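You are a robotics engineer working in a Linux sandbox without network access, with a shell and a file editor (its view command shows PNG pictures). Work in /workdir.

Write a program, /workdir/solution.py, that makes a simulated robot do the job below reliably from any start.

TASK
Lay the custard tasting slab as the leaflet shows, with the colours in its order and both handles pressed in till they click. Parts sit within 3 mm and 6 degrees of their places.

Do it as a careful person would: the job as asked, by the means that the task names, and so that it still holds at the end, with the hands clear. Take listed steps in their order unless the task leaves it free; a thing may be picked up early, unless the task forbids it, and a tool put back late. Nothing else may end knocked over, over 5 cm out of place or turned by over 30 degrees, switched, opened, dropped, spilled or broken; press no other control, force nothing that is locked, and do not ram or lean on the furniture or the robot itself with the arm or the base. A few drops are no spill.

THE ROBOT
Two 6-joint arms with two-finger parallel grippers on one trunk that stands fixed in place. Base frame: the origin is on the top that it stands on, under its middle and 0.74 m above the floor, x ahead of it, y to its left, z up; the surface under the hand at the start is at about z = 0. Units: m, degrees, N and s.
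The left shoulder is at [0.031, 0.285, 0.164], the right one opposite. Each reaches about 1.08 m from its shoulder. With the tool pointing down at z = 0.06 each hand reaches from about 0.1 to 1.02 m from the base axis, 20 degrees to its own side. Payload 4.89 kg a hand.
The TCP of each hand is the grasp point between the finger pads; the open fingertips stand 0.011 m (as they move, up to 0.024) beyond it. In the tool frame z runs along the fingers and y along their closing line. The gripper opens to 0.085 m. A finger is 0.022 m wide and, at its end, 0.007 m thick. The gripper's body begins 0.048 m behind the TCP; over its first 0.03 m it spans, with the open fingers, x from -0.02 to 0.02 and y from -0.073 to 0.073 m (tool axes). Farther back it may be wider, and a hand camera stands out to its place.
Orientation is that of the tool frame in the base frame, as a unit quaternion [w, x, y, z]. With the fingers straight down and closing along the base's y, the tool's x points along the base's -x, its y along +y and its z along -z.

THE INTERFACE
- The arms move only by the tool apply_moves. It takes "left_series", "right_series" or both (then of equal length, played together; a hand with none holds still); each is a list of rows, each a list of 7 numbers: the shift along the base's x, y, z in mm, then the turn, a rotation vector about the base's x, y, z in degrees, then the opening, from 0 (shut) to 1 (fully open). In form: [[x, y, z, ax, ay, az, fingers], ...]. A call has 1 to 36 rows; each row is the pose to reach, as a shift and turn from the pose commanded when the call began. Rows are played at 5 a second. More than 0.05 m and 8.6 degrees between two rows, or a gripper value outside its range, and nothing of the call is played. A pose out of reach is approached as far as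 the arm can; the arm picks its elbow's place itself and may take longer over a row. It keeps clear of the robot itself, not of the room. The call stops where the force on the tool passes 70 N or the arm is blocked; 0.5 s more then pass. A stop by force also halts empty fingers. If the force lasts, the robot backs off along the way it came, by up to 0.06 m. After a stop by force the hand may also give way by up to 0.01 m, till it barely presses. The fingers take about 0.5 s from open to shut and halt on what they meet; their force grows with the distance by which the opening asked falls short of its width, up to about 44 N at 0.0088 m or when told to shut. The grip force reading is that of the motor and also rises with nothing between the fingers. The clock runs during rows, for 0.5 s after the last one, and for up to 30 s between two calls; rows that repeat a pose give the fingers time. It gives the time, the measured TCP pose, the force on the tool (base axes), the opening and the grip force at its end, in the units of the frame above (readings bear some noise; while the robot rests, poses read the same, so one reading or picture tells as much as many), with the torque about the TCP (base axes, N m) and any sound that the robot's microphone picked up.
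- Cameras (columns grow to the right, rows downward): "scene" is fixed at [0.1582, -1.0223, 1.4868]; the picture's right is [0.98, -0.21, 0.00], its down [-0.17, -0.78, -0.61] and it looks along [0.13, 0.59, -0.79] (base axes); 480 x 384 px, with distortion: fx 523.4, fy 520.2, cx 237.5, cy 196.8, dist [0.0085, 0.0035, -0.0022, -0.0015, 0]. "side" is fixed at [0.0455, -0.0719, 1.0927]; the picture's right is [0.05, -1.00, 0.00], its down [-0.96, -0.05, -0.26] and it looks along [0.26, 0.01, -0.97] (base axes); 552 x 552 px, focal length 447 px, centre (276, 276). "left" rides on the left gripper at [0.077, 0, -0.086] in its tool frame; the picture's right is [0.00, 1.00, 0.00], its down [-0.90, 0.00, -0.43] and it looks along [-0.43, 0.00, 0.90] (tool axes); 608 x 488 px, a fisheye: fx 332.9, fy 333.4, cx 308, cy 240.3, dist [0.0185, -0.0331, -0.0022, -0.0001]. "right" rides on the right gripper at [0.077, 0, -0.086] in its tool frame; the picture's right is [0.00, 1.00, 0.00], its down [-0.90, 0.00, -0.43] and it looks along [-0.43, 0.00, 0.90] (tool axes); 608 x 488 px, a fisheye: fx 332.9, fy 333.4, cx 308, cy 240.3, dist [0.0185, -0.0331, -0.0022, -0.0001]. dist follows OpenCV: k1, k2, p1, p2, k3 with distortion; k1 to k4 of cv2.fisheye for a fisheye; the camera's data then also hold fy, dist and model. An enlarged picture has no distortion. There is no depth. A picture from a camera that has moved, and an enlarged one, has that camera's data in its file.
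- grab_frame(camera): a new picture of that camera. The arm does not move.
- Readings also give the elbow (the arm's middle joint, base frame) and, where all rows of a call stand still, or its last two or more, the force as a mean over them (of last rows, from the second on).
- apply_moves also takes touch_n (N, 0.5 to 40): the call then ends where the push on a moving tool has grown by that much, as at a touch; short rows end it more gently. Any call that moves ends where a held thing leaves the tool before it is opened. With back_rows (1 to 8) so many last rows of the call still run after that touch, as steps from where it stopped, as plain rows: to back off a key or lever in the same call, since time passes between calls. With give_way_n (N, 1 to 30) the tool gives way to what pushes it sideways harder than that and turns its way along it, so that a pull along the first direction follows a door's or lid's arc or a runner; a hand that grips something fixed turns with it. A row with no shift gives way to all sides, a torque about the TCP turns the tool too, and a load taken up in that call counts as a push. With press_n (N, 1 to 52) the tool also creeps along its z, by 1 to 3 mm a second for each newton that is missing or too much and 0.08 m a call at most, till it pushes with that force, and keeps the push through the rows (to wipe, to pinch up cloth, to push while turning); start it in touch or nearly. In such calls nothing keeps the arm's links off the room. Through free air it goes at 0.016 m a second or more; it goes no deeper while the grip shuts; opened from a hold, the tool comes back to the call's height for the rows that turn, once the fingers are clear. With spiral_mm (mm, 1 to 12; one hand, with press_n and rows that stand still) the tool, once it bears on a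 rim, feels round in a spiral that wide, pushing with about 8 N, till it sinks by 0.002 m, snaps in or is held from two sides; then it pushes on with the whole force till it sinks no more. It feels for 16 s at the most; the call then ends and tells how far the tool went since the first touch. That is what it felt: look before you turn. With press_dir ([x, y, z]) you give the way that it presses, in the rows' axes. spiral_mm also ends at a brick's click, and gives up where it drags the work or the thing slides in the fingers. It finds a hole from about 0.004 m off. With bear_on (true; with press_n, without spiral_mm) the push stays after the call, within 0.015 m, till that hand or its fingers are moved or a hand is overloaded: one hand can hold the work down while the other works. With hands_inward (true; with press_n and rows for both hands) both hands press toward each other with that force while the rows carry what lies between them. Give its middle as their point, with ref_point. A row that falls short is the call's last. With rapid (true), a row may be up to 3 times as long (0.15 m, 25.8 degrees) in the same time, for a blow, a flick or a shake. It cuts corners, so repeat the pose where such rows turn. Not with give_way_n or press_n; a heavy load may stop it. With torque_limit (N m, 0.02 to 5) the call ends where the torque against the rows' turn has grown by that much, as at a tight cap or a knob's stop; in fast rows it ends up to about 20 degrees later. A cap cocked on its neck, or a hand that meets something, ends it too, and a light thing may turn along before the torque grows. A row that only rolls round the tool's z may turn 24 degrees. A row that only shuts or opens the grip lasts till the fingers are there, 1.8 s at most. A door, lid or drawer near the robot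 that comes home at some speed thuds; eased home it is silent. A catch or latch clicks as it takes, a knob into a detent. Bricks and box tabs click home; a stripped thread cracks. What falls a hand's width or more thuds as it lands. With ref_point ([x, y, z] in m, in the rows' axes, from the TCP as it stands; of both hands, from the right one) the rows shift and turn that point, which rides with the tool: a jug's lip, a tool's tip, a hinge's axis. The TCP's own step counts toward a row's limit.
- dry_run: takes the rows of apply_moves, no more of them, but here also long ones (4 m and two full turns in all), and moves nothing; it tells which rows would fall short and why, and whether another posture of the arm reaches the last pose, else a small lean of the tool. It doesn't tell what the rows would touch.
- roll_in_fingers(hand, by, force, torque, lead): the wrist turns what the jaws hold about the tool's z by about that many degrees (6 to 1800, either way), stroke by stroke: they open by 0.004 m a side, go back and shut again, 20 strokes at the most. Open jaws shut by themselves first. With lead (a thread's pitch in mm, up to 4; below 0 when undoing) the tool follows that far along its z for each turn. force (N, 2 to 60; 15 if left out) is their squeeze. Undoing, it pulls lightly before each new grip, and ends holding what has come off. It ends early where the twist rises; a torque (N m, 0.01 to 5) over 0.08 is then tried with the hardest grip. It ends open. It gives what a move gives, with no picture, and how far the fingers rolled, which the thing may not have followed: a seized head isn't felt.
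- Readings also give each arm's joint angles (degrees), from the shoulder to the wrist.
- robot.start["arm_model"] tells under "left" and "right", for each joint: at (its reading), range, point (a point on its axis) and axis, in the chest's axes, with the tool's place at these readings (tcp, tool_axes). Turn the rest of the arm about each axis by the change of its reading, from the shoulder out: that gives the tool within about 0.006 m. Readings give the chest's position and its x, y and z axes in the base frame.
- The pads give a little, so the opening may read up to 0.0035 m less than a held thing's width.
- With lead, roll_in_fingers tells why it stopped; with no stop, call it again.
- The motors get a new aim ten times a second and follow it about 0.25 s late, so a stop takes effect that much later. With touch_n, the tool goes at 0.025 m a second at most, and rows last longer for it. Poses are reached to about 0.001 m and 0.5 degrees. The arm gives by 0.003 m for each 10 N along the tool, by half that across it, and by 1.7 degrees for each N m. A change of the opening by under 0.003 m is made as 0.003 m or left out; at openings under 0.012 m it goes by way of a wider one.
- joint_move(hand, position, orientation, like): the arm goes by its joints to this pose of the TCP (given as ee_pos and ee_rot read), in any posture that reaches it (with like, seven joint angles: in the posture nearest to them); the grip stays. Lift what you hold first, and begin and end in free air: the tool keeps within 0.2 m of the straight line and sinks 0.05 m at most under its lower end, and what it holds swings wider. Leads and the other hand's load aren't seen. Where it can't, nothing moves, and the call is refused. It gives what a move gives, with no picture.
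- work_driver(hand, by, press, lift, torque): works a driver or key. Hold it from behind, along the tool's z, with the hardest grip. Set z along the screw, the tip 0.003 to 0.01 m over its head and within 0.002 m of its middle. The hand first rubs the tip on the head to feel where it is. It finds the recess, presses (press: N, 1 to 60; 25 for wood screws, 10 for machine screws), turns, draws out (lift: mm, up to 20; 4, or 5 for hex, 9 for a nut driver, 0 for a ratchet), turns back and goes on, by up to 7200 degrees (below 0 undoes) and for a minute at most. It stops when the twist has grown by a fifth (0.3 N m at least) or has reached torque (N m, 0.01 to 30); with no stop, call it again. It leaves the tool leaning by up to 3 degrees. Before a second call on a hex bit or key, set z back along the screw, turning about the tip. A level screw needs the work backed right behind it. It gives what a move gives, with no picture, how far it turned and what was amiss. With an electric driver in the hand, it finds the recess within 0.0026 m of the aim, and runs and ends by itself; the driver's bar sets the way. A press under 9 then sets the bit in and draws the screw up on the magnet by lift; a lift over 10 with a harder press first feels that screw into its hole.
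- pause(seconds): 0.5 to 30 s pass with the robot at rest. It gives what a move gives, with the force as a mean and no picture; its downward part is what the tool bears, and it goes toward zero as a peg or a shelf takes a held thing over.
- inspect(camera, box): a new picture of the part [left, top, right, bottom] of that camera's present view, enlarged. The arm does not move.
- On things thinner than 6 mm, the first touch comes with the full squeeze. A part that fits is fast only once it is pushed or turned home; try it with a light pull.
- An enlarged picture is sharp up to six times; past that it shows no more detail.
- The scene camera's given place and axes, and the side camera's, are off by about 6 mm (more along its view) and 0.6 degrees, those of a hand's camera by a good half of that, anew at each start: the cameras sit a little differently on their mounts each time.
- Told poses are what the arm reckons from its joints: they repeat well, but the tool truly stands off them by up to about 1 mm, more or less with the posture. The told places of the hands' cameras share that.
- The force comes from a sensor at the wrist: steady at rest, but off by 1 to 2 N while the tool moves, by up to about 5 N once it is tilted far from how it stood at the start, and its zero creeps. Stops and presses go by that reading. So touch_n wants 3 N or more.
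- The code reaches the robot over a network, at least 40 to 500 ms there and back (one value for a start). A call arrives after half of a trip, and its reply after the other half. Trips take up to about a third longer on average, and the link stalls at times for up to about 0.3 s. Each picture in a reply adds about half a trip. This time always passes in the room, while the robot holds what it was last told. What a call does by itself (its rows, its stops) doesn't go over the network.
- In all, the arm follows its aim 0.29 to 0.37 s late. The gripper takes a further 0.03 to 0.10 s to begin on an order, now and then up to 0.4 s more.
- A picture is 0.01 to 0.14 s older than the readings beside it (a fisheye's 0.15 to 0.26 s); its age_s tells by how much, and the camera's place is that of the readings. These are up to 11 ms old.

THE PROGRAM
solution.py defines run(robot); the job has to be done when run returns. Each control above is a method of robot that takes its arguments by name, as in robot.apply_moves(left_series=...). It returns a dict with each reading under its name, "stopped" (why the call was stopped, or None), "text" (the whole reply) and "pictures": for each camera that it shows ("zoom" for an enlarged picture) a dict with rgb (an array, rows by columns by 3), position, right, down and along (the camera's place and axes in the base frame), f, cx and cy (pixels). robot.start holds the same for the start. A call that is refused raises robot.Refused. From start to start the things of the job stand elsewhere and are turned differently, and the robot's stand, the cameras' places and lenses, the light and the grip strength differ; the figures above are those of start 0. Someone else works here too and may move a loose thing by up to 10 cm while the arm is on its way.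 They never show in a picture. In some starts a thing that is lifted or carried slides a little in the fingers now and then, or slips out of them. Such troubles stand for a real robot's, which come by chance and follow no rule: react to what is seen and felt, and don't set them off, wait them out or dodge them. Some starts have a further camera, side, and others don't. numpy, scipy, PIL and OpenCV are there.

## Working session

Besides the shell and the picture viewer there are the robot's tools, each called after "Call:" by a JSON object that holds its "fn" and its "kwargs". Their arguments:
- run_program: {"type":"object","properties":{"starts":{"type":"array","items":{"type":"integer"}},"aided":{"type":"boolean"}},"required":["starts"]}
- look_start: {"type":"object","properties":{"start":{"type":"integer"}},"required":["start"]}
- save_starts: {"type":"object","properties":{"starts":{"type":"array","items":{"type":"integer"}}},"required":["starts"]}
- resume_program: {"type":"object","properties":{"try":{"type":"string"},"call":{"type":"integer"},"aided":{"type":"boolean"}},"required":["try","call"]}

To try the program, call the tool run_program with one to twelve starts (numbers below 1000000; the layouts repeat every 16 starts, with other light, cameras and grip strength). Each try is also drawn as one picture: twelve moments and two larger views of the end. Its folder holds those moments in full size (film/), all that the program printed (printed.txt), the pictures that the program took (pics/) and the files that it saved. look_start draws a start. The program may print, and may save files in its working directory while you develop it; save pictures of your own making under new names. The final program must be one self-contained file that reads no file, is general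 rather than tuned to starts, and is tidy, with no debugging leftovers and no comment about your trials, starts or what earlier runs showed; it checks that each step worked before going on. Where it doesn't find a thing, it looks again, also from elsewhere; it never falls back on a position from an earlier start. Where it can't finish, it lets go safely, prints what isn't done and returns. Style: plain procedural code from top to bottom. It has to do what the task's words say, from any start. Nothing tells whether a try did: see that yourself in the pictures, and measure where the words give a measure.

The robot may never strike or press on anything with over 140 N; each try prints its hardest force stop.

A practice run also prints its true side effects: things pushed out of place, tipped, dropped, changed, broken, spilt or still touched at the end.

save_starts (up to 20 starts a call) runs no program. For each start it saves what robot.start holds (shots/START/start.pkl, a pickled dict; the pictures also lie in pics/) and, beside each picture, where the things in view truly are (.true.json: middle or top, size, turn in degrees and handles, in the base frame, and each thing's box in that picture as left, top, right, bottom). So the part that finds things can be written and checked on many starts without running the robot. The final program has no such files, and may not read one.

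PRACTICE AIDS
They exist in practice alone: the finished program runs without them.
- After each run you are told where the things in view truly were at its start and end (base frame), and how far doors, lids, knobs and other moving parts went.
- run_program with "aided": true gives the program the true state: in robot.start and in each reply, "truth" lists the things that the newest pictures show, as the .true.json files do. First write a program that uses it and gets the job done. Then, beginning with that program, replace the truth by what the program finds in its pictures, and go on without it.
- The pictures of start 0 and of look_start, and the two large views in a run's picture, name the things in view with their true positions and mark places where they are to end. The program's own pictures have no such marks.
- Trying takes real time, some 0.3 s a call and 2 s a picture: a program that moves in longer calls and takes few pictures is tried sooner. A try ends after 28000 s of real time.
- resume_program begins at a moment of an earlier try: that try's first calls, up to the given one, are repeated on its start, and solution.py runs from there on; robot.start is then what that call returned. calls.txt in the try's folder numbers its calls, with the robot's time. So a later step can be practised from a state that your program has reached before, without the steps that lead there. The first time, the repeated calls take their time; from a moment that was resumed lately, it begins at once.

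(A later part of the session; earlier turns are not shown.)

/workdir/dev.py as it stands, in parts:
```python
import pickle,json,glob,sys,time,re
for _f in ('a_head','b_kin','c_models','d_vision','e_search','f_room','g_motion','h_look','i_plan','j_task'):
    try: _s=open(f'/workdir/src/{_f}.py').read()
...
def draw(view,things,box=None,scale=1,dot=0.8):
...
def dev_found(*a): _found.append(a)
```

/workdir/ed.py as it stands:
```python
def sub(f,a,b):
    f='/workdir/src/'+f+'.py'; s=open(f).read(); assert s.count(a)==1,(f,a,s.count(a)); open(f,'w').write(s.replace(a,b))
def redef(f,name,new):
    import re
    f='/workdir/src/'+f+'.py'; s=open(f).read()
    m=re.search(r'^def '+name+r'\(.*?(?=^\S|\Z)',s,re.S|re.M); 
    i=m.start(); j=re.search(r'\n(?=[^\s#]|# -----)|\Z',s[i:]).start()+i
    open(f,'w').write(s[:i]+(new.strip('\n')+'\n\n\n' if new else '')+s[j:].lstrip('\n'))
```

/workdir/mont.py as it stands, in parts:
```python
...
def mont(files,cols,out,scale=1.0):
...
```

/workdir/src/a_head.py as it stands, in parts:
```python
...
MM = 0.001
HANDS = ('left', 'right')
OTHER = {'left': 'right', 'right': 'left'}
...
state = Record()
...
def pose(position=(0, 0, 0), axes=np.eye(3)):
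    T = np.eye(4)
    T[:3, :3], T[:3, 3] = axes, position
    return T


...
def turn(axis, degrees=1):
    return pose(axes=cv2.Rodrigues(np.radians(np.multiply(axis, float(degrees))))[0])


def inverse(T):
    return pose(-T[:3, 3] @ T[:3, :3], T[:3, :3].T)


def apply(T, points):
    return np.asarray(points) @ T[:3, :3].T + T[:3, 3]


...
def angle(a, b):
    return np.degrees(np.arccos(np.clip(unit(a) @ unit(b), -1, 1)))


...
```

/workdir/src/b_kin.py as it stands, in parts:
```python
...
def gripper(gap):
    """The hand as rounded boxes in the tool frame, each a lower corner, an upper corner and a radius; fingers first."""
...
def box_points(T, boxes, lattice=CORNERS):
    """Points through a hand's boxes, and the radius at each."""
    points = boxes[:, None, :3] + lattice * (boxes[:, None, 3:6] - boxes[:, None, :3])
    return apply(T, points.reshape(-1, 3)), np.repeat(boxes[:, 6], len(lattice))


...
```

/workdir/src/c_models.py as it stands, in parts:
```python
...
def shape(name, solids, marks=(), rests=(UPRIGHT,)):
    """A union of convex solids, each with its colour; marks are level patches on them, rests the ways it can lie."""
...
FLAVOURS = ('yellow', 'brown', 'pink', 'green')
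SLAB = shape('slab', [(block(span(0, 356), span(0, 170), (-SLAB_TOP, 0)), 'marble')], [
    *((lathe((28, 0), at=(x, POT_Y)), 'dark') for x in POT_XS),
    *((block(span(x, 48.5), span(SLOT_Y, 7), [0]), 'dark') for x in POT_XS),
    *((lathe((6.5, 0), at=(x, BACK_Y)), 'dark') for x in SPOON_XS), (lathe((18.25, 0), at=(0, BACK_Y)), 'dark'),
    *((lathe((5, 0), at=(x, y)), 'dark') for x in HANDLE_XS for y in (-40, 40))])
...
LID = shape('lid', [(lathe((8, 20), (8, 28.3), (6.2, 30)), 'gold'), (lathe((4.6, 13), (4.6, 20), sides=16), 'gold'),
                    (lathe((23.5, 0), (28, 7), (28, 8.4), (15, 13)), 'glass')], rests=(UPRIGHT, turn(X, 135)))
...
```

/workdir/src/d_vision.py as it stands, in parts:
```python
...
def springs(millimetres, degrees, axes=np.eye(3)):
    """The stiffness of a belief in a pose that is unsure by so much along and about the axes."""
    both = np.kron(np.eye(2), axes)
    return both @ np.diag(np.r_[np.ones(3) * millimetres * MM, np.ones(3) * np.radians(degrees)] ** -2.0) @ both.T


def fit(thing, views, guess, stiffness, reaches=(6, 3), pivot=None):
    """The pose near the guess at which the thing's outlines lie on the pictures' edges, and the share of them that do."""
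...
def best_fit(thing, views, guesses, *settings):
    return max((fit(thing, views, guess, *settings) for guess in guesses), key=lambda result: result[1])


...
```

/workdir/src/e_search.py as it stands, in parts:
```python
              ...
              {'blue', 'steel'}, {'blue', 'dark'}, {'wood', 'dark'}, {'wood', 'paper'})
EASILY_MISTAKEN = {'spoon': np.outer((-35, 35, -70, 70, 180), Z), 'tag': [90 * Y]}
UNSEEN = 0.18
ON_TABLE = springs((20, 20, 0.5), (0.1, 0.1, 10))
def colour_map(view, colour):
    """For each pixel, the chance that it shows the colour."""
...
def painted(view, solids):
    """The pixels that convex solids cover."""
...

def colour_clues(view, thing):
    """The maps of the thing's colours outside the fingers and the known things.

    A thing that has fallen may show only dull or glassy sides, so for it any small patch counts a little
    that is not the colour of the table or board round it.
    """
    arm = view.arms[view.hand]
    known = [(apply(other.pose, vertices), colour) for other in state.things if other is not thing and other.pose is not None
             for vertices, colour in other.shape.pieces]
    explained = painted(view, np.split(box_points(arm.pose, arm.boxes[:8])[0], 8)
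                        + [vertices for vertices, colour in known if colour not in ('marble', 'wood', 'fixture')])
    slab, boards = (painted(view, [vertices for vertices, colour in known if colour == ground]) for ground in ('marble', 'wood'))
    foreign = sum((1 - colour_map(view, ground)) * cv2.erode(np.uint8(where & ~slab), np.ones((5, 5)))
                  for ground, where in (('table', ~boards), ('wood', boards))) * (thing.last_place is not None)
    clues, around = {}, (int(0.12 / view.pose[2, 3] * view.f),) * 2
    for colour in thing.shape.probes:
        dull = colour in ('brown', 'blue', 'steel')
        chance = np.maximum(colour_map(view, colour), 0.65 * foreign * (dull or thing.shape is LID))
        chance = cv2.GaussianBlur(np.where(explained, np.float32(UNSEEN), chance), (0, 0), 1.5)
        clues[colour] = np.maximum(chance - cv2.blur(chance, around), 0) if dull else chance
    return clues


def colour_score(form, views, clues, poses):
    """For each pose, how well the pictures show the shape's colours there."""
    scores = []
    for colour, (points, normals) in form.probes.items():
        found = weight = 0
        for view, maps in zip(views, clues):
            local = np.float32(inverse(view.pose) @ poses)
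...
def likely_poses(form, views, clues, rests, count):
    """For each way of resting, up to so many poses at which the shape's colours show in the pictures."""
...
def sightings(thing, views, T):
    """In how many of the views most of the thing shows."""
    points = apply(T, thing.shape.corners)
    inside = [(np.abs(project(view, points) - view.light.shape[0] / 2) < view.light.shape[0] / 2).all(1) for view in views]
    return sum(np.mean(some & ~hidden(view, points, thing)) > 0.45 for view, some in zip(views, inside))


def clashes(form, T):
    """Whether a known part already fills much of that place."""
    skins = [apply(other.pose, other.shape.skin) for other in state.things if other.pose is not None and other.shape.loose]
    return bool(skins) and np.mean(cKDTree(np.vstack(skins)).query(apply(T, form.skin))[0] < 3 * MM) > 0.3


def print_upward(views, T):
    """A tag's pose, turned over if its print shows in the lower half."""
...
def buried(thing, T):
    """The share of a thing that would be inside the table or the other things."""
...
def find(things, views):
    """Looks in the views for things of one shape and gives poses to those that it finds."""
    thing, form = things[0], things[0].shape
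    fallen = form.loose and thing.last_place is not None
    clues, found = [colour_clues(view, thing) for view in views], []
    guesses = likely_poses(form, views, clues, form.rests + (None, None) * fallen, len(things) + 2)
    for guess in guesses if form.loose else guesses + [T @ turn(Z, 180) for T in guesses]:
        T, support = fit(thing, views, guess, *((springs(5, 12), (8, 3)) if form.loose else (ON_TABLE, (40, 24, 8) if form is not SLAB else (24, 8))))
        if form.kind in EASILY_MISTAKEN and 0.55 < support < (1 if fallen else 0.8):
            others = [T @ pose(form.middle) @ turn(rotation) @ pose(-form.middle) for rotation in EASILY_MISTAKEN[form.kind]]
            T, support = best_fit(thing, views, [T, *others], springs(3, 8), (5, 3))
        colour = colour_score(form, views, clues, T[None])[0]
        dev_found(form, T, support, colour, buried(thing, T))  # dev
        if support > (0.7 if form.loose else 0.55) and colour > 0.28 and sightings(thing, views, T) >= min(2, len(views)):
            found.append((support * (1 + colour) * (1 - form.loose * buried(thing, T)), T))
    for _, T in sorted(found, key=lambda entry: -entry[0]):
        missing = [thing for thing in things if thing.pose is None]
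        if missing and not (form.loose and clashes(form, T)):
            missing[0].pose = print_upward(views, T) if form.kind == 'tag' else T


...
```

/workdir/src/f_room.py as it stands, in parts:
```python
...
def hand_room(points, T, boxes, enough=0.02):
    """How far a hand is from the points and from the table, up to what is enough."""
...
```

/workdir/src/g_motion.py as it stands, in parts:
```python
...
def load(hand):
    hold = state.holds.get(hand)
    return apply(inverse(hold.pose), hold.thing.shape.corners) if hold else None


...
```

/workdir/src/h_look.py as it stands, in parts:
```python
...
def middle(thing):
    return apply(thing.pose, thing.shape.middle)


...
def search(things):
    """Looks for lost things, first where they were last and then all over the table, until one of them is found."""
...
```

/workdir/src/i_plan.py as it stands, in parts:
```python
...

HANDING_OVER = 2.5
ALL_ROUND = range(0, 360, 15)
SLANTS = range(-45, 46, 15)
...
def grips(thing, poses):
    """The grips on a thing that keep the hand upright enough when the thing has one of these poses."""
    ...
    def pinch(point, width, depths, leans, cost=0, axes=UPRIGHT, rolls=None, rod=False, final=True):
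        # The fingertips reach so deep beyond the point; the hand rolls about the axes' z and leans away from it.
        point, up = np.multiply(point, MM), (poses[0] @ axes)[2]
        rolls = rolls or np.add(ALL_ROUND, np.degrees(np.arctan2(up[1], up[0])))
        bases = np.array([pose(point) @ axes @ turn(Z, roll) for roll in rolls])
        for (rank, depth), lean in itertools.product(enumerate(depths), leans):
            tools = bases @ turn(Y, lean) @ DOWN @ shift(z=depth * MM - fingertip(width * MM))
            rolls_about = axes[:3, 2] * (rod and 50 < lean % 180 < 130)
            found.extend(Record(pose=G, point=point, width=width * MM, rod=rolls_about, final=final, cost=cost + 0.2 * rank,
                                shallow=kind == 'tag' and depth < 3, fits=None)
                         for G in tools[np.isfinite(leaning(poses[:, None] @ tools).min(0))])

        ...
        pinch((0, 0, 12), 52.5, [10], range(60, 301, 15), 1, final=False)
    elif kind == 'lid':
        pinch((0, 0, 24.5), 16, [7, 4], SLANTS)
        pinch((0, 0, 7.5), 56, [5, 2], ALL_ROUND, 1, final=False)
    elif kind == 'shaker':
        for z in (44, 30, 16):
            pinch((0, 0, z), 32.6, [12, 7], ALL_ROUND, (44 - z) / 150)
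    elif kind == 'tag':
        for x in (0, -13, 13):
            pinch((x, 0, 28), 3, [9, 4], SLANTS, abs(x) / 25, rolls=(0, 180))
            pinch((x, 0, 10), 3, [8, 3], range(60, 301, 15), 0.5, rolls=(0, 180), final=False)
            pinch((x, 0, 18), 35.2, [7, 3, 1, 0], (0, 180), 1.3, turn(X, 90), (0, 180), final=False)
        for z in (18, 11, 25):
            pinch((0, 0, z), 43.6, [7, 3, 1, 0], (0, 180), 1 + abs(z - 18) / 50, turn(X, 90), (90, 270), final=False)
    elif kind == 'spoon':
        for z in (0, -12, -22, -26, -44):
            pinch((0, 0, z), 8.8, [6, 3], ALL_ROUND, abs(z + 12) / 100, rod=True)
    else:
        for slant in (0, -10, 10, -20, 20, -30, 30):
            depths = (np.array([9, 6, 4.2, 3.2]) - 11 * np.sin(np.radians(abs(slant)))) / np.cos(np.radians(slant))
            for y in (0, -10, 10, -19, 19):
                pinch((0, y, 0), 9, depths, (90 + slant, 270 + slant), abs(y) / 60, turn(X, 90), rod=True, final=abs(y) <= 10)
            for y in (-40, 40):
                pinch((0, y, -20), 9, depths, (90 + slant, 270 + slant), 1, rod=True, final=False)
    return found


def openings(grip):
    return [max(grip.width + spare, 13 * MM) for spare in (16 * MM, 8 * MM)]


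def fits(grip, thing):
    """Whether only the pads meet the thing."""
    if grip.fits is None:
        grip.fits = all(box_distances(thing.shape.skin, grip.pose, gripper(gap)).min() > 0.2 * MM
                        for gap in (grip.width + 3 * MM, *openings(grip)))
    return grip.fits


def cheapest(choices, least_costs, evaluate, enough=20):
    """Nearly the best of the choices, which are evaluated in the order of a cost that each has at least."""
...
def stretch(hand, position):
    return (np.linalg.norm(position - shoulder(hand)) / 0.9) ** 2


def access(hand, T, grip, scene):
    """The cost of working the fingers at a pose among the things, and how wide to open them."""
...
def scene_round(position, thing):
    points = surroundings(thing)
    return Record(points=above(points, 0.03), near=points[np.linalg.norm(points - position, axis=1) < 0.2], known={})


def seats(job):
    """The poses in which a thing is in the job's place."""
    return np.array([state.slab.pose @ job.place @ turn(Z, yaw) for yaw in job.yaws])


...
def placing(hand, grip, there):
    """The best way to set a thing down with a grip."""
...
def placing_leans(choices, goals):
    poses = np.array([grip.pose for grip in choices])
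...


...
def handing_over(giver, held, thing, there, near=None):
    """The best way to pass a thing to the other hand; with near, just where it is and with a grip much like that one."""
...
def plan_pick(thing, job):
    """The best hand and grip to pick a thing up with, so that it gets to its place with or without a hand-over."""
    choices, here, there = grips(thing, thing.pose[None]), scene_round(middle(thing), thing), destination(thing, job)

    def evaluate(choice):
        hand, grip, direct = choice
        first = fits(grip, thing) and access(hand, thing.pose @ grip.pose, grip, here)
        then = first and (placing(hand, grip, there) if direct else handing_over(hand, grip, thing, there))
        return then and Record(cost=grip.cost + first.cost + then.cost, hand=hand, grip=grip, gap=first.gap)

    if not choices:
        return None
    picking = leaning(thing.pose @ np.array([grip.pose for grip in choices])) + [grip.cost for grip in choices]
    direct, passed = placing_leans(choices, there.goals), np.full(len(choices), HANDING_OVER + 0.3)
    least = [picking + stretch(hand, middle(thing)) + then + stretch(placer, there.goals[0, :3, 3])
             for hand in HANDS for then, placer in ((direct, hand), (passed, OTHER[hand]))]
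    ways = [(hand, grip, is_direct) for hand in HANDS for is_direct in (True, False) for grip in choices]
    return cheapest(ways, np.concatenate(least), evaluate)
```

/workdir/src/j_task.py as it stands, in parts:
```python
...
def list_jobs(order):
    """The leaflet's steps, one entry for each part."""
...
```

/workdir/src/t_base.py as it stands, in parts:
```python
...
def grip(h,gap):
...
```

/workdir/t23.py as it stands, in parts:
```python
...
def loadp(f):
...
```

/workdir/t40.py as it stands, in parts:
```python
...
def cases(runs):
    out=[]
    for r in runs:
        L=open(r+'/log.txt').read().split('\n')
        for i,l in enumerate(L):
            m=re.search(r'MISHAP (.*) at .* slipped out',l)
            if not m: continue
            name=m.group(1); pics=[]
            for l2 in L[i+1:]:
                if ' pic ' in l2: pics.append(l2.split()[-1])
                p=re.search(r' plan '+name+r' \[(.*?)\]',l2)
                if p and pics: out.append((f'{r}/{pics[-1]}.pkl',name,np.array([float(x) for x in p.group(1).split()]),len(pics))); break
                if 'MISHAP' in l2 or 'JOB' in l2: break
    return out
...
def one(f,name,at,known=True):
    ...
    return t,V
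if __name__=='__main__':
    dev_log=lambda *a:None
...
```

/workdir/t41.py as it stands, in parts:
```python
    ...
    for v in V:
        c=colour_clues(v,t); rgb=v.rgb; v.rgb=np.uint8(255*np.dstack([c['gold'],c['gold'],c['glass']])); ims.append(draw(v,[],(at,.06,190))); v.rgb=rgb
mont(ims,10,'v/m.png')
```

View /workdir/v/m.png

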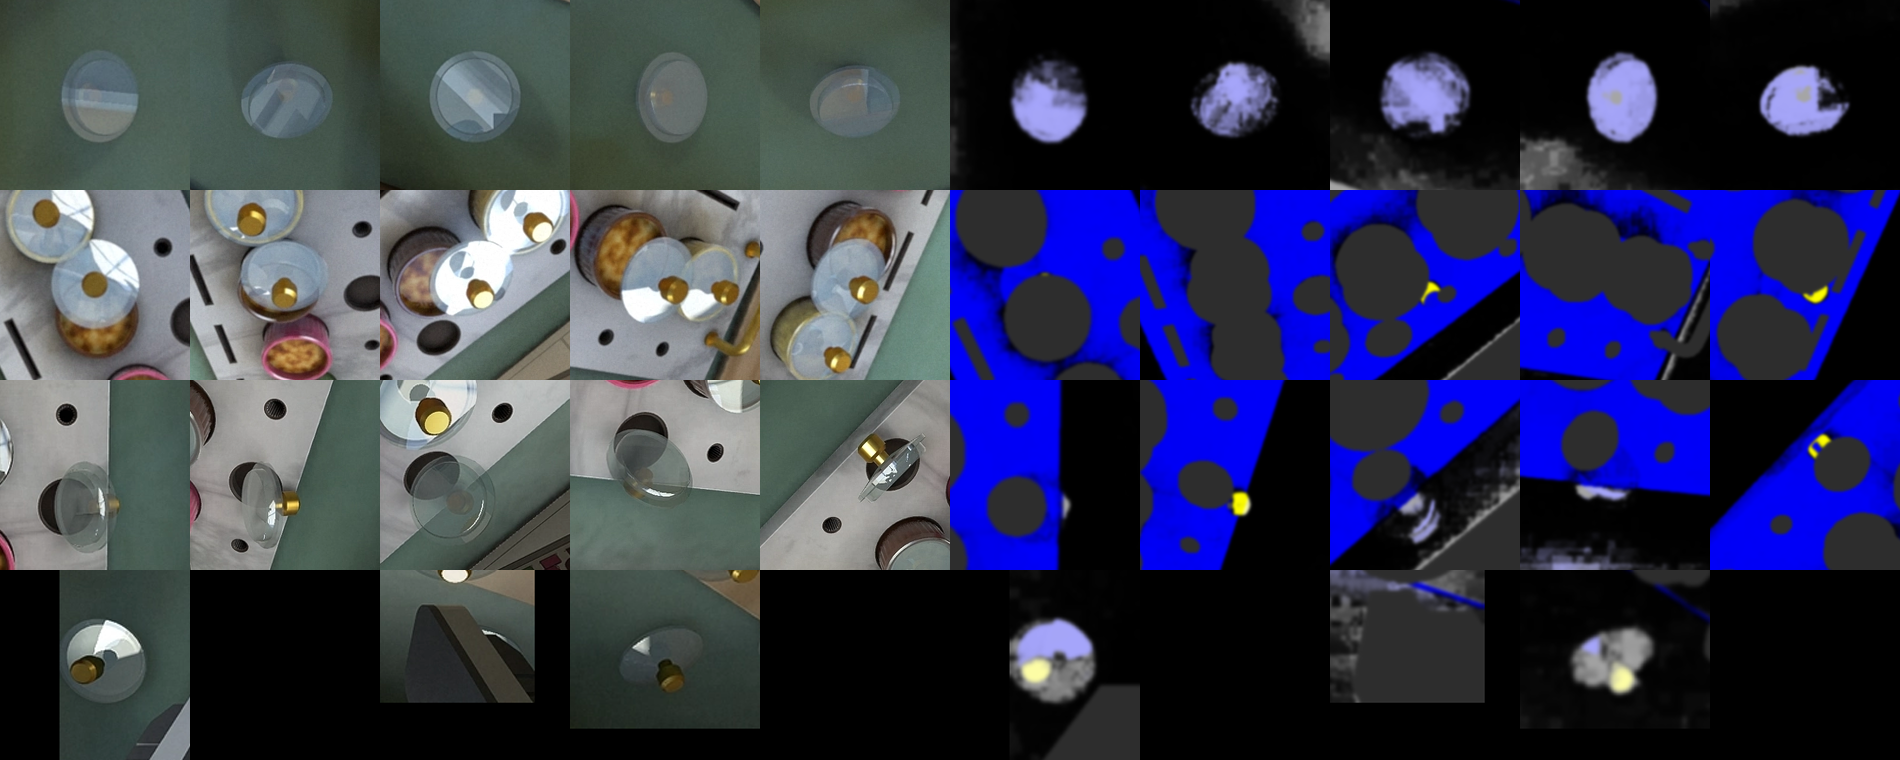

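```bash
cd /workdir && export OMP_NUM_THREADS=1 OPENBLAS_NUM_THREADS=1; cat > p4.py <<'EOF'
from ed import *
redef('e_search','colour_clues','''
def colour_clues(view, thing):
    """The maps of the thing's colours, where the fingers and the known things do not account for them.

    A thing that has fallen may show only dull or glassy sides, so for it any small patch of a foreign colour counts a little.
    """
    arm, known = view.arms[view.hand], {}
    for other in state.things:
        for vertices, colour in other.shape.pieces if other.pose is not None else ():
            known.setdefault(colour.replace('fixture', 'wood'), []).append(apply(other.pose, vertices))
    covered = painted(view, np.split(box_points(arm.pose, arm.boxes[:8])[0], 8) + known.pop('paper', []))
    foreign = (1 - colour_map(view, 'table')) * ~covered
    for colour, solids in known.items():
        where = painted(view, solids)
        foreign *= 1 - where * colour_map(view, colour)
        covered |= where & (colour not in ('marble', 'wood'))

    def patches(image):
        return np.maximum(image - cv2.blur(image, (int(0.12 / view.pose[2, 3] * view.f),) * 2), 0)

    clues = {}
    for colour in thing.shape.probes:
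        dull = colour in ('brown', 'blue', 'steel')
        chance = patches(colour_map(view, colour)) if dull else colour_map(view, colour)
        if thing.last_place is not None and (dull or thing.shape is LID):
            chance = np.maximum(chance, 0.65 * patches(foreign) * ~covered)
        clues[colour] = cv2.GaussianBlur(np.where(covered, np.maximum(chance * foreign, UNSEEN), chance), (0, 0), 1.5)
    return clues
''')
sub('e_search',"form.rests + (None, None) * fallen, len(things) + 2)","form.rests + (None, None) * fallen, len(things) + 2 + 2 * fallen)")
EOF
python p4.py; python t41.py
```

```text
start67/053 lid  1.6mm   0deg near 8 0.91/0.56/0.00 0.91/0.56/0.00 0.90/0.56/0.00 far 0.52/0.53/0.00 2s
start68/031 lid  0.3mm   0deg near 7 0.89/0.50/0.00 0.88/0.50/0.00 0.62/0.56/0.00 far 0.59/0.41/0.00 2s
start66/048 lid NONE near 5 0.54/0.52/0.01 0.51/0.44/0.02 0.47/0.53/0.17 far 0.58/0.44/0.05 2s
[0.587  0.442  0.0149]
start66/037 lid  0.2mm   0deg near 16 0.96/0.48/0.00 0.95/0.48/0.00 0.89/0.47/0.00 far 0.70/0.43/0.00 2s
```

View /workdir/v/m.png

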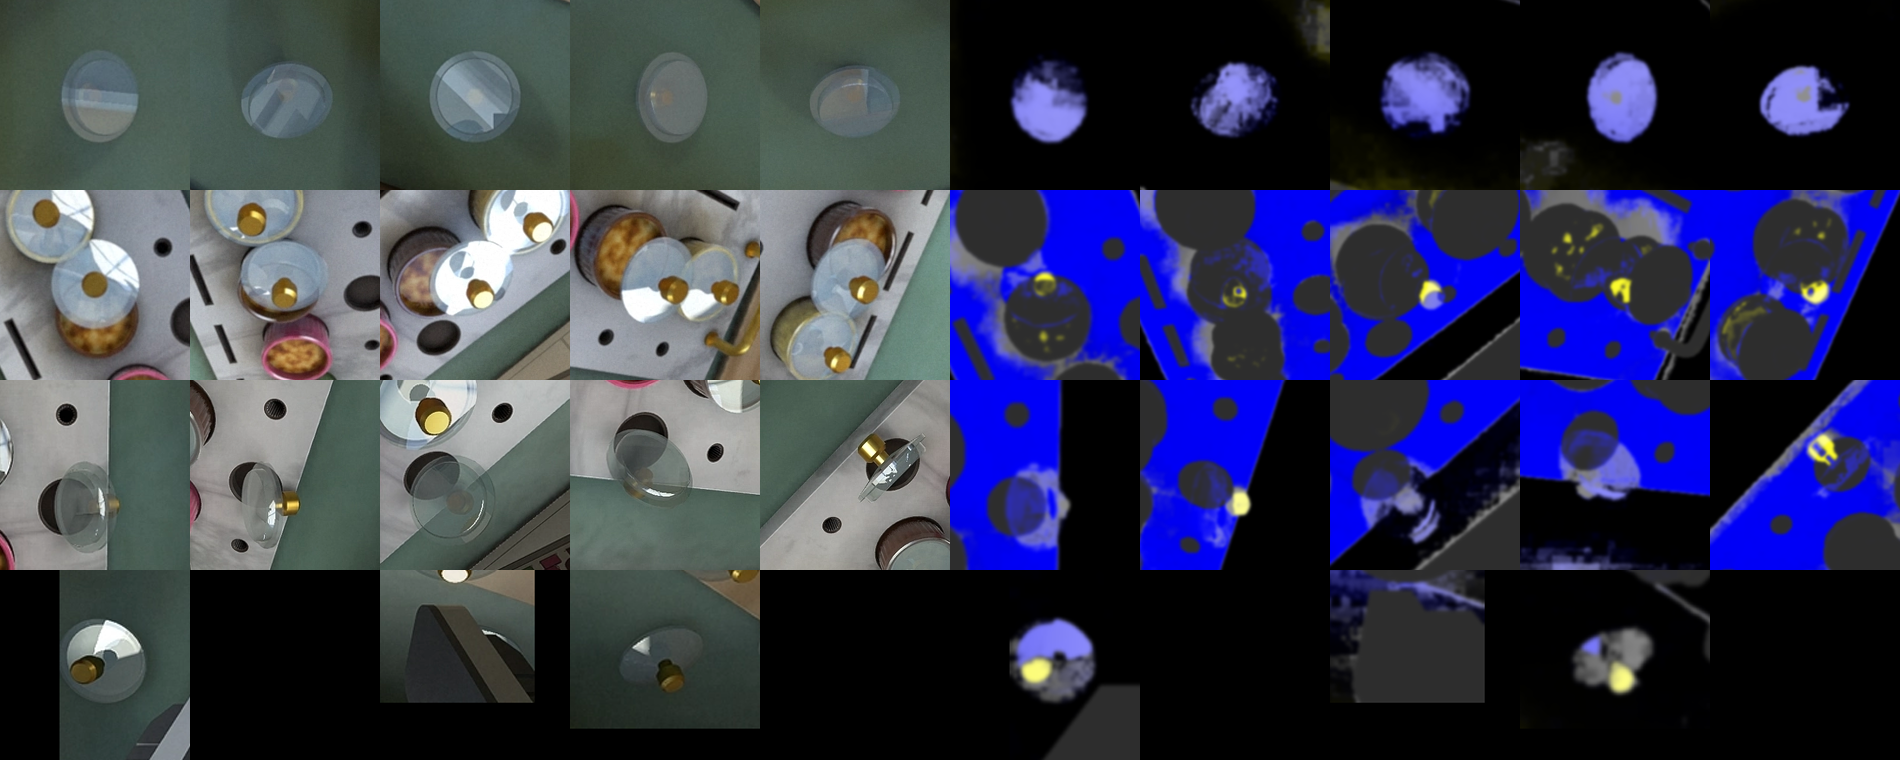

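```bash
cd /workdir && export OMP_NUM_THREADS=1 OPENBLAS_NUM_THREADS=1; cat > p5.py <<'EOF'
from ed import *
redef('e_search','find','''
def find(things, views, least_support=0.7):
    """Looks in the views for things of one shape and gives poses to those that it finds."""
    thing, form = things[0], things[0].shape
    fallen = form.loose and thing.last_place is not None
    clues, found = [colour_clues(view, thing) for view in views], []
    guesses = likely_poses(form, views, clues, form.rests + (None, None) * fallen, len(things) + 2 + 2 * fallen)
    settings = (springs(5, 12), (8, 3)) if form.loose else (ON_TABLE, (24, 8) if form is SLAB else (40, 24, 8))
    fitted = [fit(thing, views, T, *settings) for T in (guesses if form.loose else guesses + [T @ turn(Z, 180) for T in guesses])]
    pivot = pose(next(iter(form.probes.values()))[0].mean(0))
    for rank, (T, support) in enumerate(sorted(fitted, key=lambda result: -result[1])):
        if form.kind in EASILY_MISTAKEN and (rank < 2 * fallen or 0.5 < support < 0.8):
            others = [T @ pivot @ turn(rotation) @ inverse(pivot) for rotation in EASILY_MISTAKEN[form.kind]]
            T, support = best_fit(thing, views, [T, *others], springs(3, 12), (6, 3))
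        colour = colour_score(form, views, clues, T[None])[0]
        dev_found(form, T, support, colour, buried(thing, T))  # dev
        if support > (least_support if form.loose else 0.55) and colour > 0.28 and sightings(thing, views, T) >= min(2, len(views)):
            found.append((support * (1 + colour) * (1 - form.loose * buried(thing, T)), T))
    for _, T in sorted(found, key=lambda entry: -entry[0]):
        missing = [thing for thing in things if thing.pose is None]
        if missing and not (form.loose and clashes(form, T)):
            missing[0].pose = print_upward(views, T) if form.kind == 'tag' else T
''')
sub('e_search',"'tag': [90 * Y]}","'tag': [90 * Y],\n                   'lid': [degrees * axis for degrees in (-90, -45, 45, 90) for axis in (X, Y)]}")
EOF
python p5.py; python t41.py; python t40.py 02 lid spoon tag > o0.txt 2>&1 & python t40.py 12 lid spoon tag > o1.txt 2>&1; wait; cat o0.txt o1.txt | grep -v -E " 0\.[0-9]mm +[01]deg.* [0-9]s"; cat o0.txt o1.txt | grep -E "lid" | sed 's/near.*far/far/'
```

```text
start67/053 lid  1.6mm   0deg near 8 0.93/0.56/0.00 0.91/0.56/0.00 0.91/0.56/0.00 far 0.55/0.53/0.00 5s
start68/031 lid  0.3mm   0deg near 7 0.89/0.50/0.00 0.89/0.48/0.00 0.88/0.50/0.00 far 0.57/0.38/0.00 8s
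start66/048 lid 20.7mm   0deg near 2 0.65/0.53/0.12 0.65/0.48/0.12 far 0.82/0.53/0.04 10s
[0.587  0.442  0.0149]
start66/037 lid  0.2mm   0deg near 17 0.95/0.49/0.00 0.95/0.45/0.00 0.92/0.46/0.00 far 0.67/0.42/0.00 8s
start64/030 lid  5.4mm   0deg near 13 0.89/0.70/0.00 0.89/0.65/0.00 0.88/0.65/0.00 far 0.48/0.46/0.72 7s
start67/053 lid  1.6mm   0deg near 8 0.92/0.56/0.00 0.91/0.56/0.00 0.90/0.56/0.00 far 0.56/0.48/0.00 5s
start68/031 lid  0.3mm   0deg near 8 0.90/0.49/0.00 0.89/0.49/0.00 0.90/0.48/0.00 far 0.63/0.38/0.07 10s
start65/088 spoon 207.5mm  96deg near 0 far 0.83/0.55/0.02 9s
start66/043 lid  0.4mm   3deg near 15 0.96/0.80/0.00 0.94/0.79/0.00 0.94/0.79/0.00 far 9s
start67/150 yellow tag 24.2mm  26deg near 11 0.96/0.59/0.02 0.90/0.55/0.01 0.90/0.57/0.02 far 1.00/0.55/0.00 3s
start71/193 spoon  9.0mm   1deg near 10 0.89/0.61/0.00 0.88/0.61/0.00 0.88/0.61/0.00 far 0.66/0.47/0.00 8s
start74/049 brown tag  2.3mm   2deg near 12 0.84/0.55/0.00 0.82/0.54/0.00 0.82/0.54/0.00 far 0.79/0.43/0.00 3s
start74/063 green tag  4.6mm  91deg near 18 0.96/0.80/0.00 0.95/0.80/0.00 0.95/0.80/0.00 far 3s
start66/048 lid 20.8mm   0deg near 2 0.66/0.50/0.11 0.49/0.53/0.33 far 0.83/0.53/0.04 9s
start73/036 lid  3.9mm   0deg near 2 0.74/0.38/0.00 0.71/0.38/0.00 far 0.62/0.34/0.03 9s
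start66/037 lid  2.7mm   3deg near 16 0.95/0.47/0.00 0.94/0.45/0.00 0.93/0.47/0.00 far 0.79/0.37/0.00 9s
start67/060 lid NONE near 1 0.73/0.45/0.56 far 0.64/0.59/0.00 12s
start64/030 lid  5.4mm   0deg far 0.48/0.46/0.72 7s
start67/053 lid  1.6mm   0deg far 0.56/0.48/0.00 5s
start68/031 lid  0.3mm   0deg far 0.63/0.38/0.07 10s
start66/043 lid  0.4mm   3deg far 9s
start68/052 lid  0.3mm   0deg far 0.70/0.45/0.00 7s
start73/031 lid  0.4mm   1deg far 9s
start73/141 lid  0.1mm   0deg far 9s
start74/036 lid  0.1mm   0deg far 9s
start76/033 lid  0.7mm   1deg far 0.49/0.46/0.01 6s
start66/048 lid 20.8mm   0deg far 0.83/0.53/0.04 9s
start73/036 lid  3.9mm   0deg far 0.62/0.34/0.03 9s
start65/035 lid  0.5mm   0deg far 0.82/0.33/0.00 8s
start66/037 lid  2.7mm   3deg far 0.79/0.37/0.00 9s
start67/060 lid NONE far 0.64/0.59/0.00 12s
start73/136 lid  0.6mm   0deg far 9s
start74/041 lid  0.5mm   0deg far 0.46/0.51/0.00 9s
```

```bash
cd /workdir && export OMP_NUM_THREADS=1 OPENBLAS_NUM_THREADS=1; cat > t42.py <<'EOF'
exec(open('t40.py').read().split("if __name__")[0])
dev_log=lambda *a:None
ims=[]
for a in sys.argv[1:]:
    r,n,name,*at=a.split(':'); r=glob.glob(f'runs/*_start{r}')[-1]
    f=glob.glob(f'{r}/{int(n):03d}_*.pkl')[0]; known=not at
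    at=np.array([float(x) for x in at[0].split(',')]) if at else [c for c in cases([r]) if c[0]==f][0][2]
    t,V=one(f,name,at,known)
    if t.pose is not None: at=middle(t); print(at)
    for v in V: ims.append(draw(v,[t],(at,.06,240),dot=.6))
mont(ims,5,'v/m.png')
EOF
python t42.py 65:88:spoon 66:48:lid:.445,.075,.03 73:36:lid:.532,.158,.025 "67:150:yellow tag" 71:193:spoon "74:49:brown tag"
```

```text
start65/088 spoon 207.5mm  96deg near 0 far 0.82/0.55/0.02 9s
[ 0.31496278 -0.03865188  0.02540577]
start66/048 lid 20.7mm   0deg near 1 0.45/0.52/0.31 far 0.84/0.52/0.04 9s
[0.44447585 0.05555467 0.03708571]
start73/036 lid  4.2mm   0deg near 2 0.77/0.38/0.00 0.75/0.38/0.00 far 0.63/0.33/0.05 9s
[0.53208558 0.15999664 0.02869845]
start67/150 yellow tag 25.9mm  25deg near 13 0.97/0.56/0.02 0.94/0.59/0.02 0.88/0.55/0.01 far 0.97/0.54/0.00 3s
[ 0.29967    -0.23922845  0.02953036]
start71/193 spoon  9.1mm   1deg near 9 0.88/0.61/0.00 0.88/0.61/0.00 0.88/0.60/0.00 far 0.64/0.47/0.00 8s
[ 0.33754293 -0.05432947  0.02674033]
start74/049 brown tag  2.3mm   2deg near 12 0.86/0.52/0.00 0.82/0.52/0.00 0.82/0.53/0.00 far 0.68/0.49/0.02 3s
[ 0.22701264 -0.28320055  0.02479874]
```

View /workdir/v/m.png

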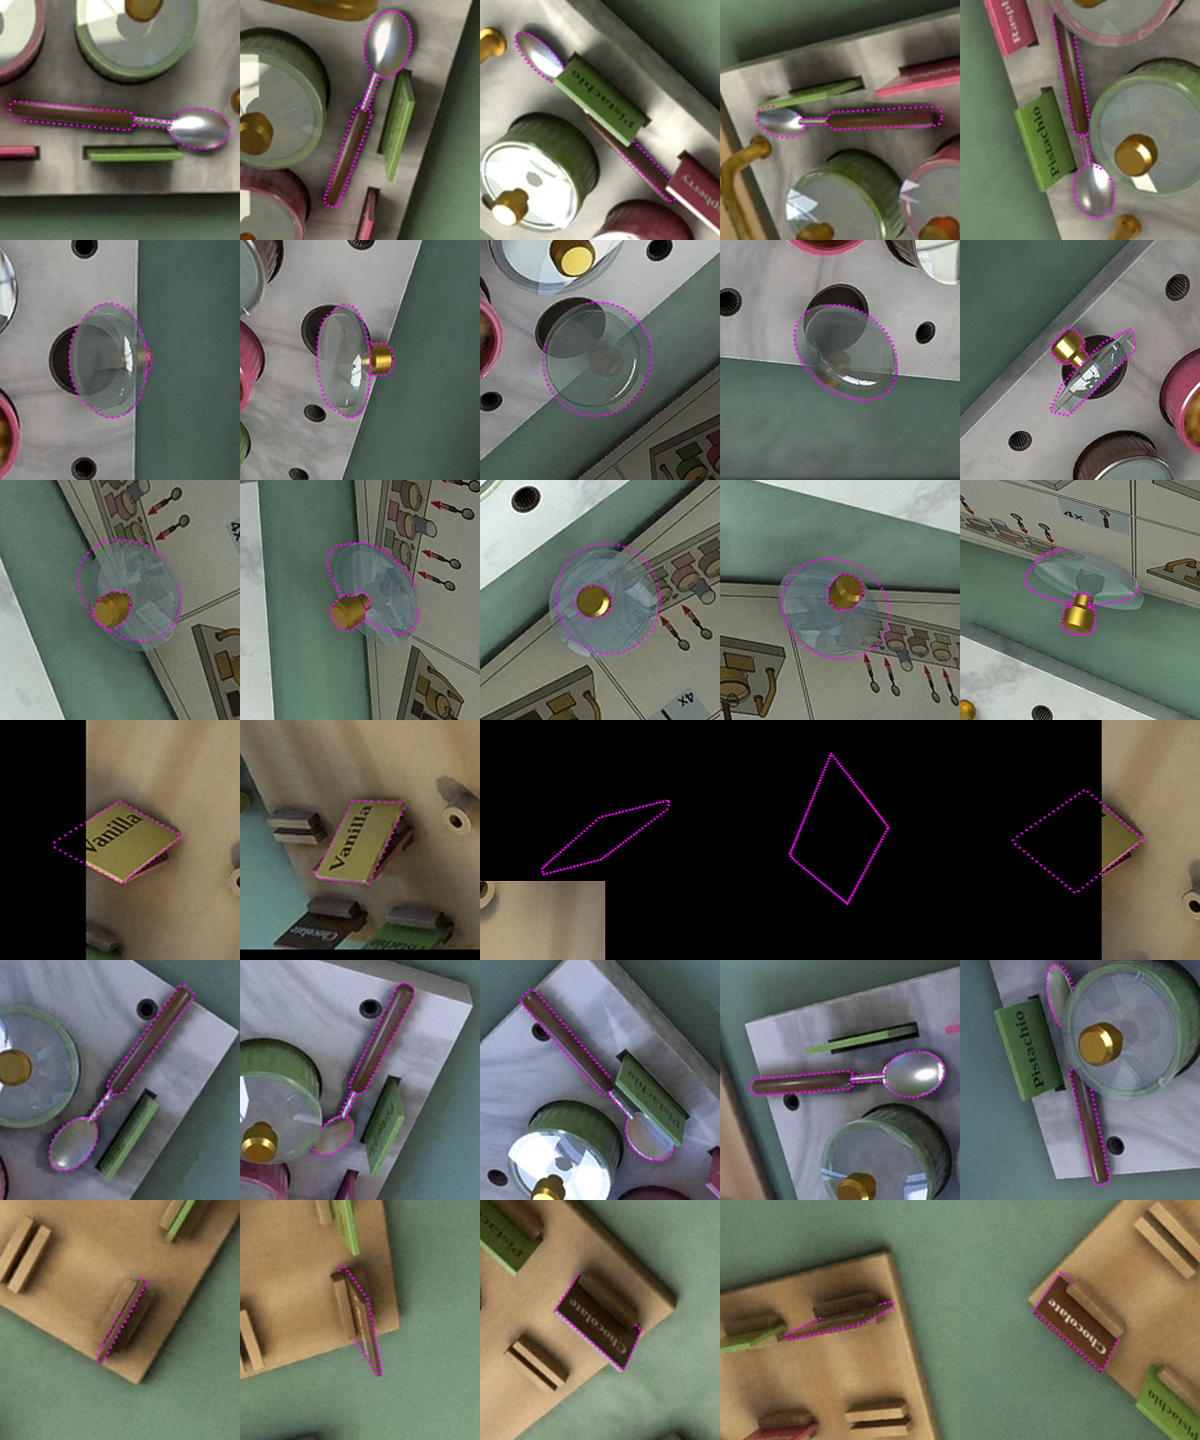

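```bash
cd /workdir && export OMP_NUM_THREADS=1 OPENBLAS_NUM_THREADS=1; sed -n 60,99p src/b_kin.py; cat > t43.py <<'EOF'
exec(open('t40.py').read().split("if __name__")[0])
dev_log=lambda *a:None
CASES='''65:77:spoon 65:88:spoon 71:201:spoon 73:184:spoon 76:91:spoon 67:228:spoon 71:193:spoon 67:13:handle 71:111:handle 67:150:yellow_tag 69:50:brown_tag 71:151:brown_tag 73:167:green_tag 74:63:green_tag
64:30:lid:.368,.2,.045 66:48:lid:.445,.055,.037 67:53:lid:.609,.426,.015 73:36:lid:.532,.158,.025 68:31:lid:.335,.13,.065'''.split()
def get(a):
    r,n,name,*at=a.split(':'); name=name.replace('_',' '); r=glob.glob(f'runs/*_start{r}')[-1]
    f=glob.glob(f'{r}/{int(n):03d}_*.pkl')[0]; known=not at; cf='cache/'+a.replace(':','_')+'.pkl'
    if at: at=np.array([float(x) for x in at[0].split(',')])
    else:
        L=open(r+'/log.txt').read(); at=np.array([float(x) for x in re.search(r'pic %03d_.*?plan [a-z ]+\[(.*?)\]'%int(n),L,re.S).group(1).split()])
    if os.path.exists(cf):
        d,V,_=loadp(f); k,P=pickle.load(open(cf,'rb')); t=state.things[k]; t.pose=P
    else:
        t,V=one(f,name,at,known); pickle.dump(([x is t for x in state.things].index(True),t.pose),open(cf,'wb'))
    jobs=[j for j in list_jobs(FLAVOURS) if j.shape.name==name]
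    job=[j for j in jobs if not any(x.laid and x.shape is j.shape and x is not t and np.linalg.norm(x.pose[:3,3]-seats(j)[0,:3,3])<.01 for x in state.things)][0]
    return t,V,job
if __name__=='__main__':
  os.makedirs('cache',exist_ok=True)
  for a in sys.argv[1:] or CASES:
    t,V,job=get(a); here=scene_round(middle(t),t); G=grips(t,t.pose[None])
    F=[g for g in G if fits(g,t)]
    R=[g for g in F if hand_room(here.near,t.pose@g.pose,gripper(g.width),MM)>.1*MM]
    A=[(h,g) for g in R for h in HANDS if access(h,t.pose@g.pose,g,here)]
    t0=time.time(); p=plan_pick(t,job)
    print(a,'grips',len(G),'fit',len(F),'shut room',len(R),'access',len(A),'plan',p and (p.hand,round(p.cost,1),(p.grip.point*1e3).round(),round(p.gap*1e3),round(angle((t.pose@p.grip.pose)[:3,2],-Z))),'%.0fs'%(time.time()-t0),flush=True)
EOF
python t43.py | grep -v "^start"
```

```text
@functools.cache
def gripper(gap):
    """The hand as rounded boxes in the tool frame, each a lower corner, an upper corner and a radius; fingers first."""
    tip, g = fingertip(gap) / MM, gap / 2 / MM
    finger = [(-11, g, tip - 38, 11, g + 7, tip, 0), (-11, g, tip - 38, 11, g + 15, tip - 6, 0),
              (-14, g, tip - 55, 14, g + 32, tip - 38, 0), (-20, g, -70, 20, min(77, g + 50), tip - 55, 0)]
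    mirrored = [(x0, -y1, z0, x1, -y0, z1, r) for x0, y0, z0, x1, y1, z1, r in finger]
    body = [(-20, -70, -90, 20, 70, -48, 0), (-55, -28, -125, 99, 28, -78, 0), (0, 0, -242, 0, 0, -120, 45),
            (0, 0, -242, 0, 0, -242, 68)]
    return np.float32(finger + mirrored + body) * MM


def stance(hand, joints, gap, load=None):
    """An arm at these joint angles, with balls that cover its links and boxes that cover its hand and its load."""
    T, chain = forward(hand, joints)
    upper_arm = np.linspace(*chain[:2], 8) + 0.138 * unit(chain[3] - chain[2])
    balls = np.vstack([np.linspace(chain[0] * (1, 1, 0), chain[0], 3), upper_arm, np.linspace(*chain[1:3], 7), chain[3]])
    boxes = gripper(gap) if load is None else np.vstack([gripper(gap), np.float32([*load.min(0), *load.max(0), 0])])
    return Record(hand=hand, joints=joints, pose=T, balls=balls, boxes=boxes)


def reach(hand, T, gap, load=None):
    """The arm with its tool at a pose, or None where the joints do not allow it."""
    joints = solve(hand, T)
    allowed = joints is not None and (JOINT_LOW < joints).all() and (joints < JOINT_HIGH).all()
    return stance(hand, joints, gap, load) if allowed else None


def box_points(T, boxes, lattice=CORNERS):
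    """Points through a hand's boxes, and the radius at each."""
    points = boxes[:, None, :3] + lattice * (boxes[:, None, 3:6] - boxes[:, None, :3])
    return apply(T, points.reshape(-1, 3)), np.repeat(boxes[:, 6], len(lattice))


def box_distances(points, T, boxes):
    """How far each point is from the nearest of a hand's boxes."""
    local = np.float32(T[:3, :3].T @ (points - T[:3, 3]).T)
    squares = sum((np.maximum(np.minimum(local[k], boxes[:, k + 3, None]), boxes[:, k, None]) - local[k]) ** 2 for k in range(3))
    return (np.sqrt(squares) - boxes[:, 6:]).min(0)
65:77:spoon grips 820 fit 816 shut room 4 access 6 plan None 2s
65:88:spoon grips 820 fit 818 shut room 0 access 0 plan None 3s
71:201:spoon grips 800 fit 790 shut room 173 access 167 plan ('left', np.float64(8.1), array([0., 0., 0.]), 17, 38) 9s
73:184:spoon grips 820 fit 820 shut room 2 access 4 plan None 2s
76:91:spoon grips 820 fit 812 shut room 2 access 0 plan None 1s
67:228:spoon grips 820 fit 818 shut room 0 access 0 plan None 2s
71:193:spoon grips 820 fit 812 shut room 6 access 12 plan ('right', np.float64(4.3), array([  0.,   0., -26.]), 25, 0) 1s
67:13:handle grips 1784 fit 910 shut room 0 access 0 plan None 3s
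71:111:handle grips 1784 fit 864 shut room 80 access 80 plan ('right', np.float64(6.2), array([ 0., 10.,  0.]), 17, 28) 2s
67:150:yellow_tag grips 96 fit 96 shut room 0 access 0 plan None 0s
69:50:brown_tag grips 48 fit 48 shut room 10 access 0 plan None 0s
71:151:brown_tag grips 48 fit 48 shut room 0 access 0 plan None 0s
73:167:green_tag grips 48 fit 48 shut room 6 access 8 plan ('right', np.float64(6.4), array([ 0.,  0., 11.]), 52, 5) 0s
74:63:green_tag grips 108 fit 108 shut room 59 access 72 plan ('right', np.float64(4.5), array([13.,  0., 10.]), 19, 15) 0s
64:30:lid:.368,.2,.045 grips 376 fit 350 shut room 33 access 50 plan None 2s
66:48:lid:.445,.055,.037 grips 164 fit 164 shut room 82 access 152 plan ('left', np.float64(4.5), array([0., 0., 8.]), 72, 1) 0s
67:53:lid:.609,.426,.015 grips 232 fit 232 shut room 117 access 32 plan ('left', np.float64(5.2), array([0., 0., 8.]), 72, 18) 0s
73:36:lid:.532,.158,.025 grips 220 fit 204 shut room 21 access 39 plan ('left', np.float64(2.3), array([ 0.,  0., 24.]), 32, 23) 0s
68:31:lid:.335,.13,.065 grips 768 fit 690 shut room 388 access 694 plan ('left', np.float64(0.7), array([ 0.,  0., 24.]), 32, 1) 0s
```

```bash
cd /workdir && export OMP_NUM_THREADS=1 OPENBLAS_NUM_THREADS=1; cat > p6.py <<'EOF'
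from ed import *
sub('e_search',"(-90, -45, 45, 90) for axis","(-90, -45, -15, 15, 45, 90) for axis")
sub('i_plan',"""        bases = np.array([pose(point)""","""        leans = np.add(leans, (leans is ALL_ROUND) * angle(up, Z))
        bases = np.array([pose(point)""")
sub('i_plan',"rolls_about = axes[:3, 2] * (rod and 50 < lean % 180 < 130)\n            found.extend(Record(pose=G, point=point, width=width * MM, rod=rolls_about, final=final, cost=cost + 0.2 * rank,\n                                shallow=kind == 'tag' and depth < 3, fits=None)",
"rolls_about = axes[:3, 2] * (rod and 50 < lean % 180 < 130)\n            found.extend(Record(pose=G, point=point, width=width * MM, rod=rolls_about, final=final and not shallow,\n                                cost=cost + 0.2 * rank + shallow, shallow=shallow, fits=None)")
sub('i_plan',"""            tools = bases @ turn(Y, lean)""","""            shallow = rank > 1 and depth < 2
            tools = bases @ turn(Y, lean)""")
sub('i_plan',"""        for x in (0, -13, 13):
            pinch((x, 0, 28), 3, [9, 4], SLANTS, abs(x) / 25, rolls=(0, 180))
            pinch((x, 0, 10), 3, [8, 3], range(60, 301, 15), 0.5, rolls=(0, 180), final=False)
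            pinch((x, 0, 18), 35.2, [7, 3, 1, 0], (0, 180), 1.3, turn(X, 90), (0, 180), final=False)
        for z in (18, 11, 25):
            pinch((0, 0, z), 43.6, [7, 3, 1, 0], (0, 180), 1 + abs(z - 18) / 50, turn(X, 90), (90, 270), final=False)
""","""        for x in (0, -13, 13):
            pinch((x, 0, 28), 3, [9, 4], SLANTS, abs(x) / 25, rolls=(0, 180))
            pinch((x, 0, 10), 3, [8, 3], range(60, 301, 15), 0.5, rolls=(0, 180), final=False)
        for off in range(-20, 21, 4):
            pinch((off, 0, 18), 35.2, [7, 3, 0.5, -0.5], (0, 180), 1 + abs(off) / 30, turn(X, 90), (0, 180), final=False)
            pinch((0, 0, 18 + 0.8 * off), 43.6, [7, 3, 0.5, -0.5], (0, 180), 0.7 + abs(off) / 30, turn(X, 90), (90, 270), final=False)
""")
sub('i_plan',"""        for z in (0, -12, -22, -26, -44):
            pinch((0, 0, z), 8.8, [6, 3], ALL_ROUND, abs(z + 12) / 100, rod=True)
""","""        for z in (2, 0, -6, -12, -18, -22, -26, -32, -38, -44, -50):
            pinch((0, 0, z), 8.8, [6, 3, 1.5, 0], ALL_ROUND, abs(z + 12) / 100 + 0.3 * (z > 0), rod=True, final=z > -30)
""")
sub('i_plan',"""            depths = (np.array([9, 6, 4.2, 3.2]) -""","""            depths = (np.array([9, 6, 4.2, 3.2, 1.5]) -""")
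sub('i_plan',"""rod=True, final=False)
    return found""","""rod=True, final=False)
        for y in (-40, 40):
            pinch((0, y, -34), 13.2, [8, 4], ALL_ROUND, 2, final=False)
    return found""")
sub('i_plan',"shallow = rank > 1 and depth < 2","shallow = rank >= 2 and rank >= len(depths) - 2 + (kind == 'handle')")
sub('i_plan',"for spare in (16 * MM, 8 * MM)]","for spare in (16 * MM, 8 * MM, 5 * MM)]")
sub('i_plan',"""        then = first and (placing(hand, grip, there) if direct else handing_over(hand, grip, thing, there))
        return then and Record(cost=grip.cost + first.cost + then.cost, hand=hand, grip=grip, gap=first.gap)
""","""        then = first and onward(hand, grip)
        return then and Record(cost=grip.cost + first.cost + then.cost, hand=hand, grip=grip, gap=first.gap)
""")
sub('i_plan',"hand, grip, direct = choice","hand, grip, onward = choice")
sub('i_plan',"""    direct, passed = placing_leans(choices, there.goals), np.full(len(choices), HANDING_OVER + 0.3)
    least = [picking + stretch(hand, middle(thing)) + then + stretch(placer, there.goals[0, :3, 3])
             for hand in HANDS for then, placer in ((direct, hand), (passed, OTHER[hand]))]
    ways = [(hand, grip, is_direct) for hand in HANDS for is_direct in (True, False) for grip in choices]
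    return cheapest(ways, np.concatenate(least), evaluate)
""","""    ways, least, spot = [], [], there.goals[0, :3, 3]
    for hand in HANDS:
        for onward, cost in ((lambda hand, grip: placing(hand, grip, there), placing_leans(choices, there.goals) + stretch(hand, spot)),
                             (lambda hand, grip: handing_over(hand, grip, thing, there), HANDING_OVER + 0.3 + stretch(OTHER[hand], spot)),
                             (lambda hand, grip: Record(cost=PUTTING_ASIDE), PUTTING_ASIDE)):
            ways += [(hand, grip, onward) for grip in choices]
            least += [picking + stretch(hand, middle(thing)) + cost]
    return cheapest(ways, np.concatenate(least), evaluate)
""")
sub('i_plan',"so that it gets to its place with or without a hand-over.","so that it gets to its place directly, by a hand-over or by way of the table.")
sub('i_plan',"HANDING_OVER = 2.5\n","HANDING_OVER, PUTTING_ASIDE = 2.5, 8\n")
EOF
python p6.py; python t43.py | grep -v "^start"
```

```text
Traceback (most recent call last):
  File "/workdir/t43.py", line 21, in <module>
    t,V,job=get(a); here=scene_round(middle(t),t); G=grips(t,t.pose[None])
                                                     ~~~~~^^^^^^^^^^^^^^^^
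  File "i_plan", line 53, in grips
  File "i_plan", line 25, in pinch
    t0=time.time(); p=plan_pick(t,job)
    
  File "a_head", line 59, in angle
ValueError: matmul: Input operand 1 has a mismatch in its core dimension 0, with gufunc signature (n?,k),(k,m?)->(n?,m?) (size 3 is different from 4)
```

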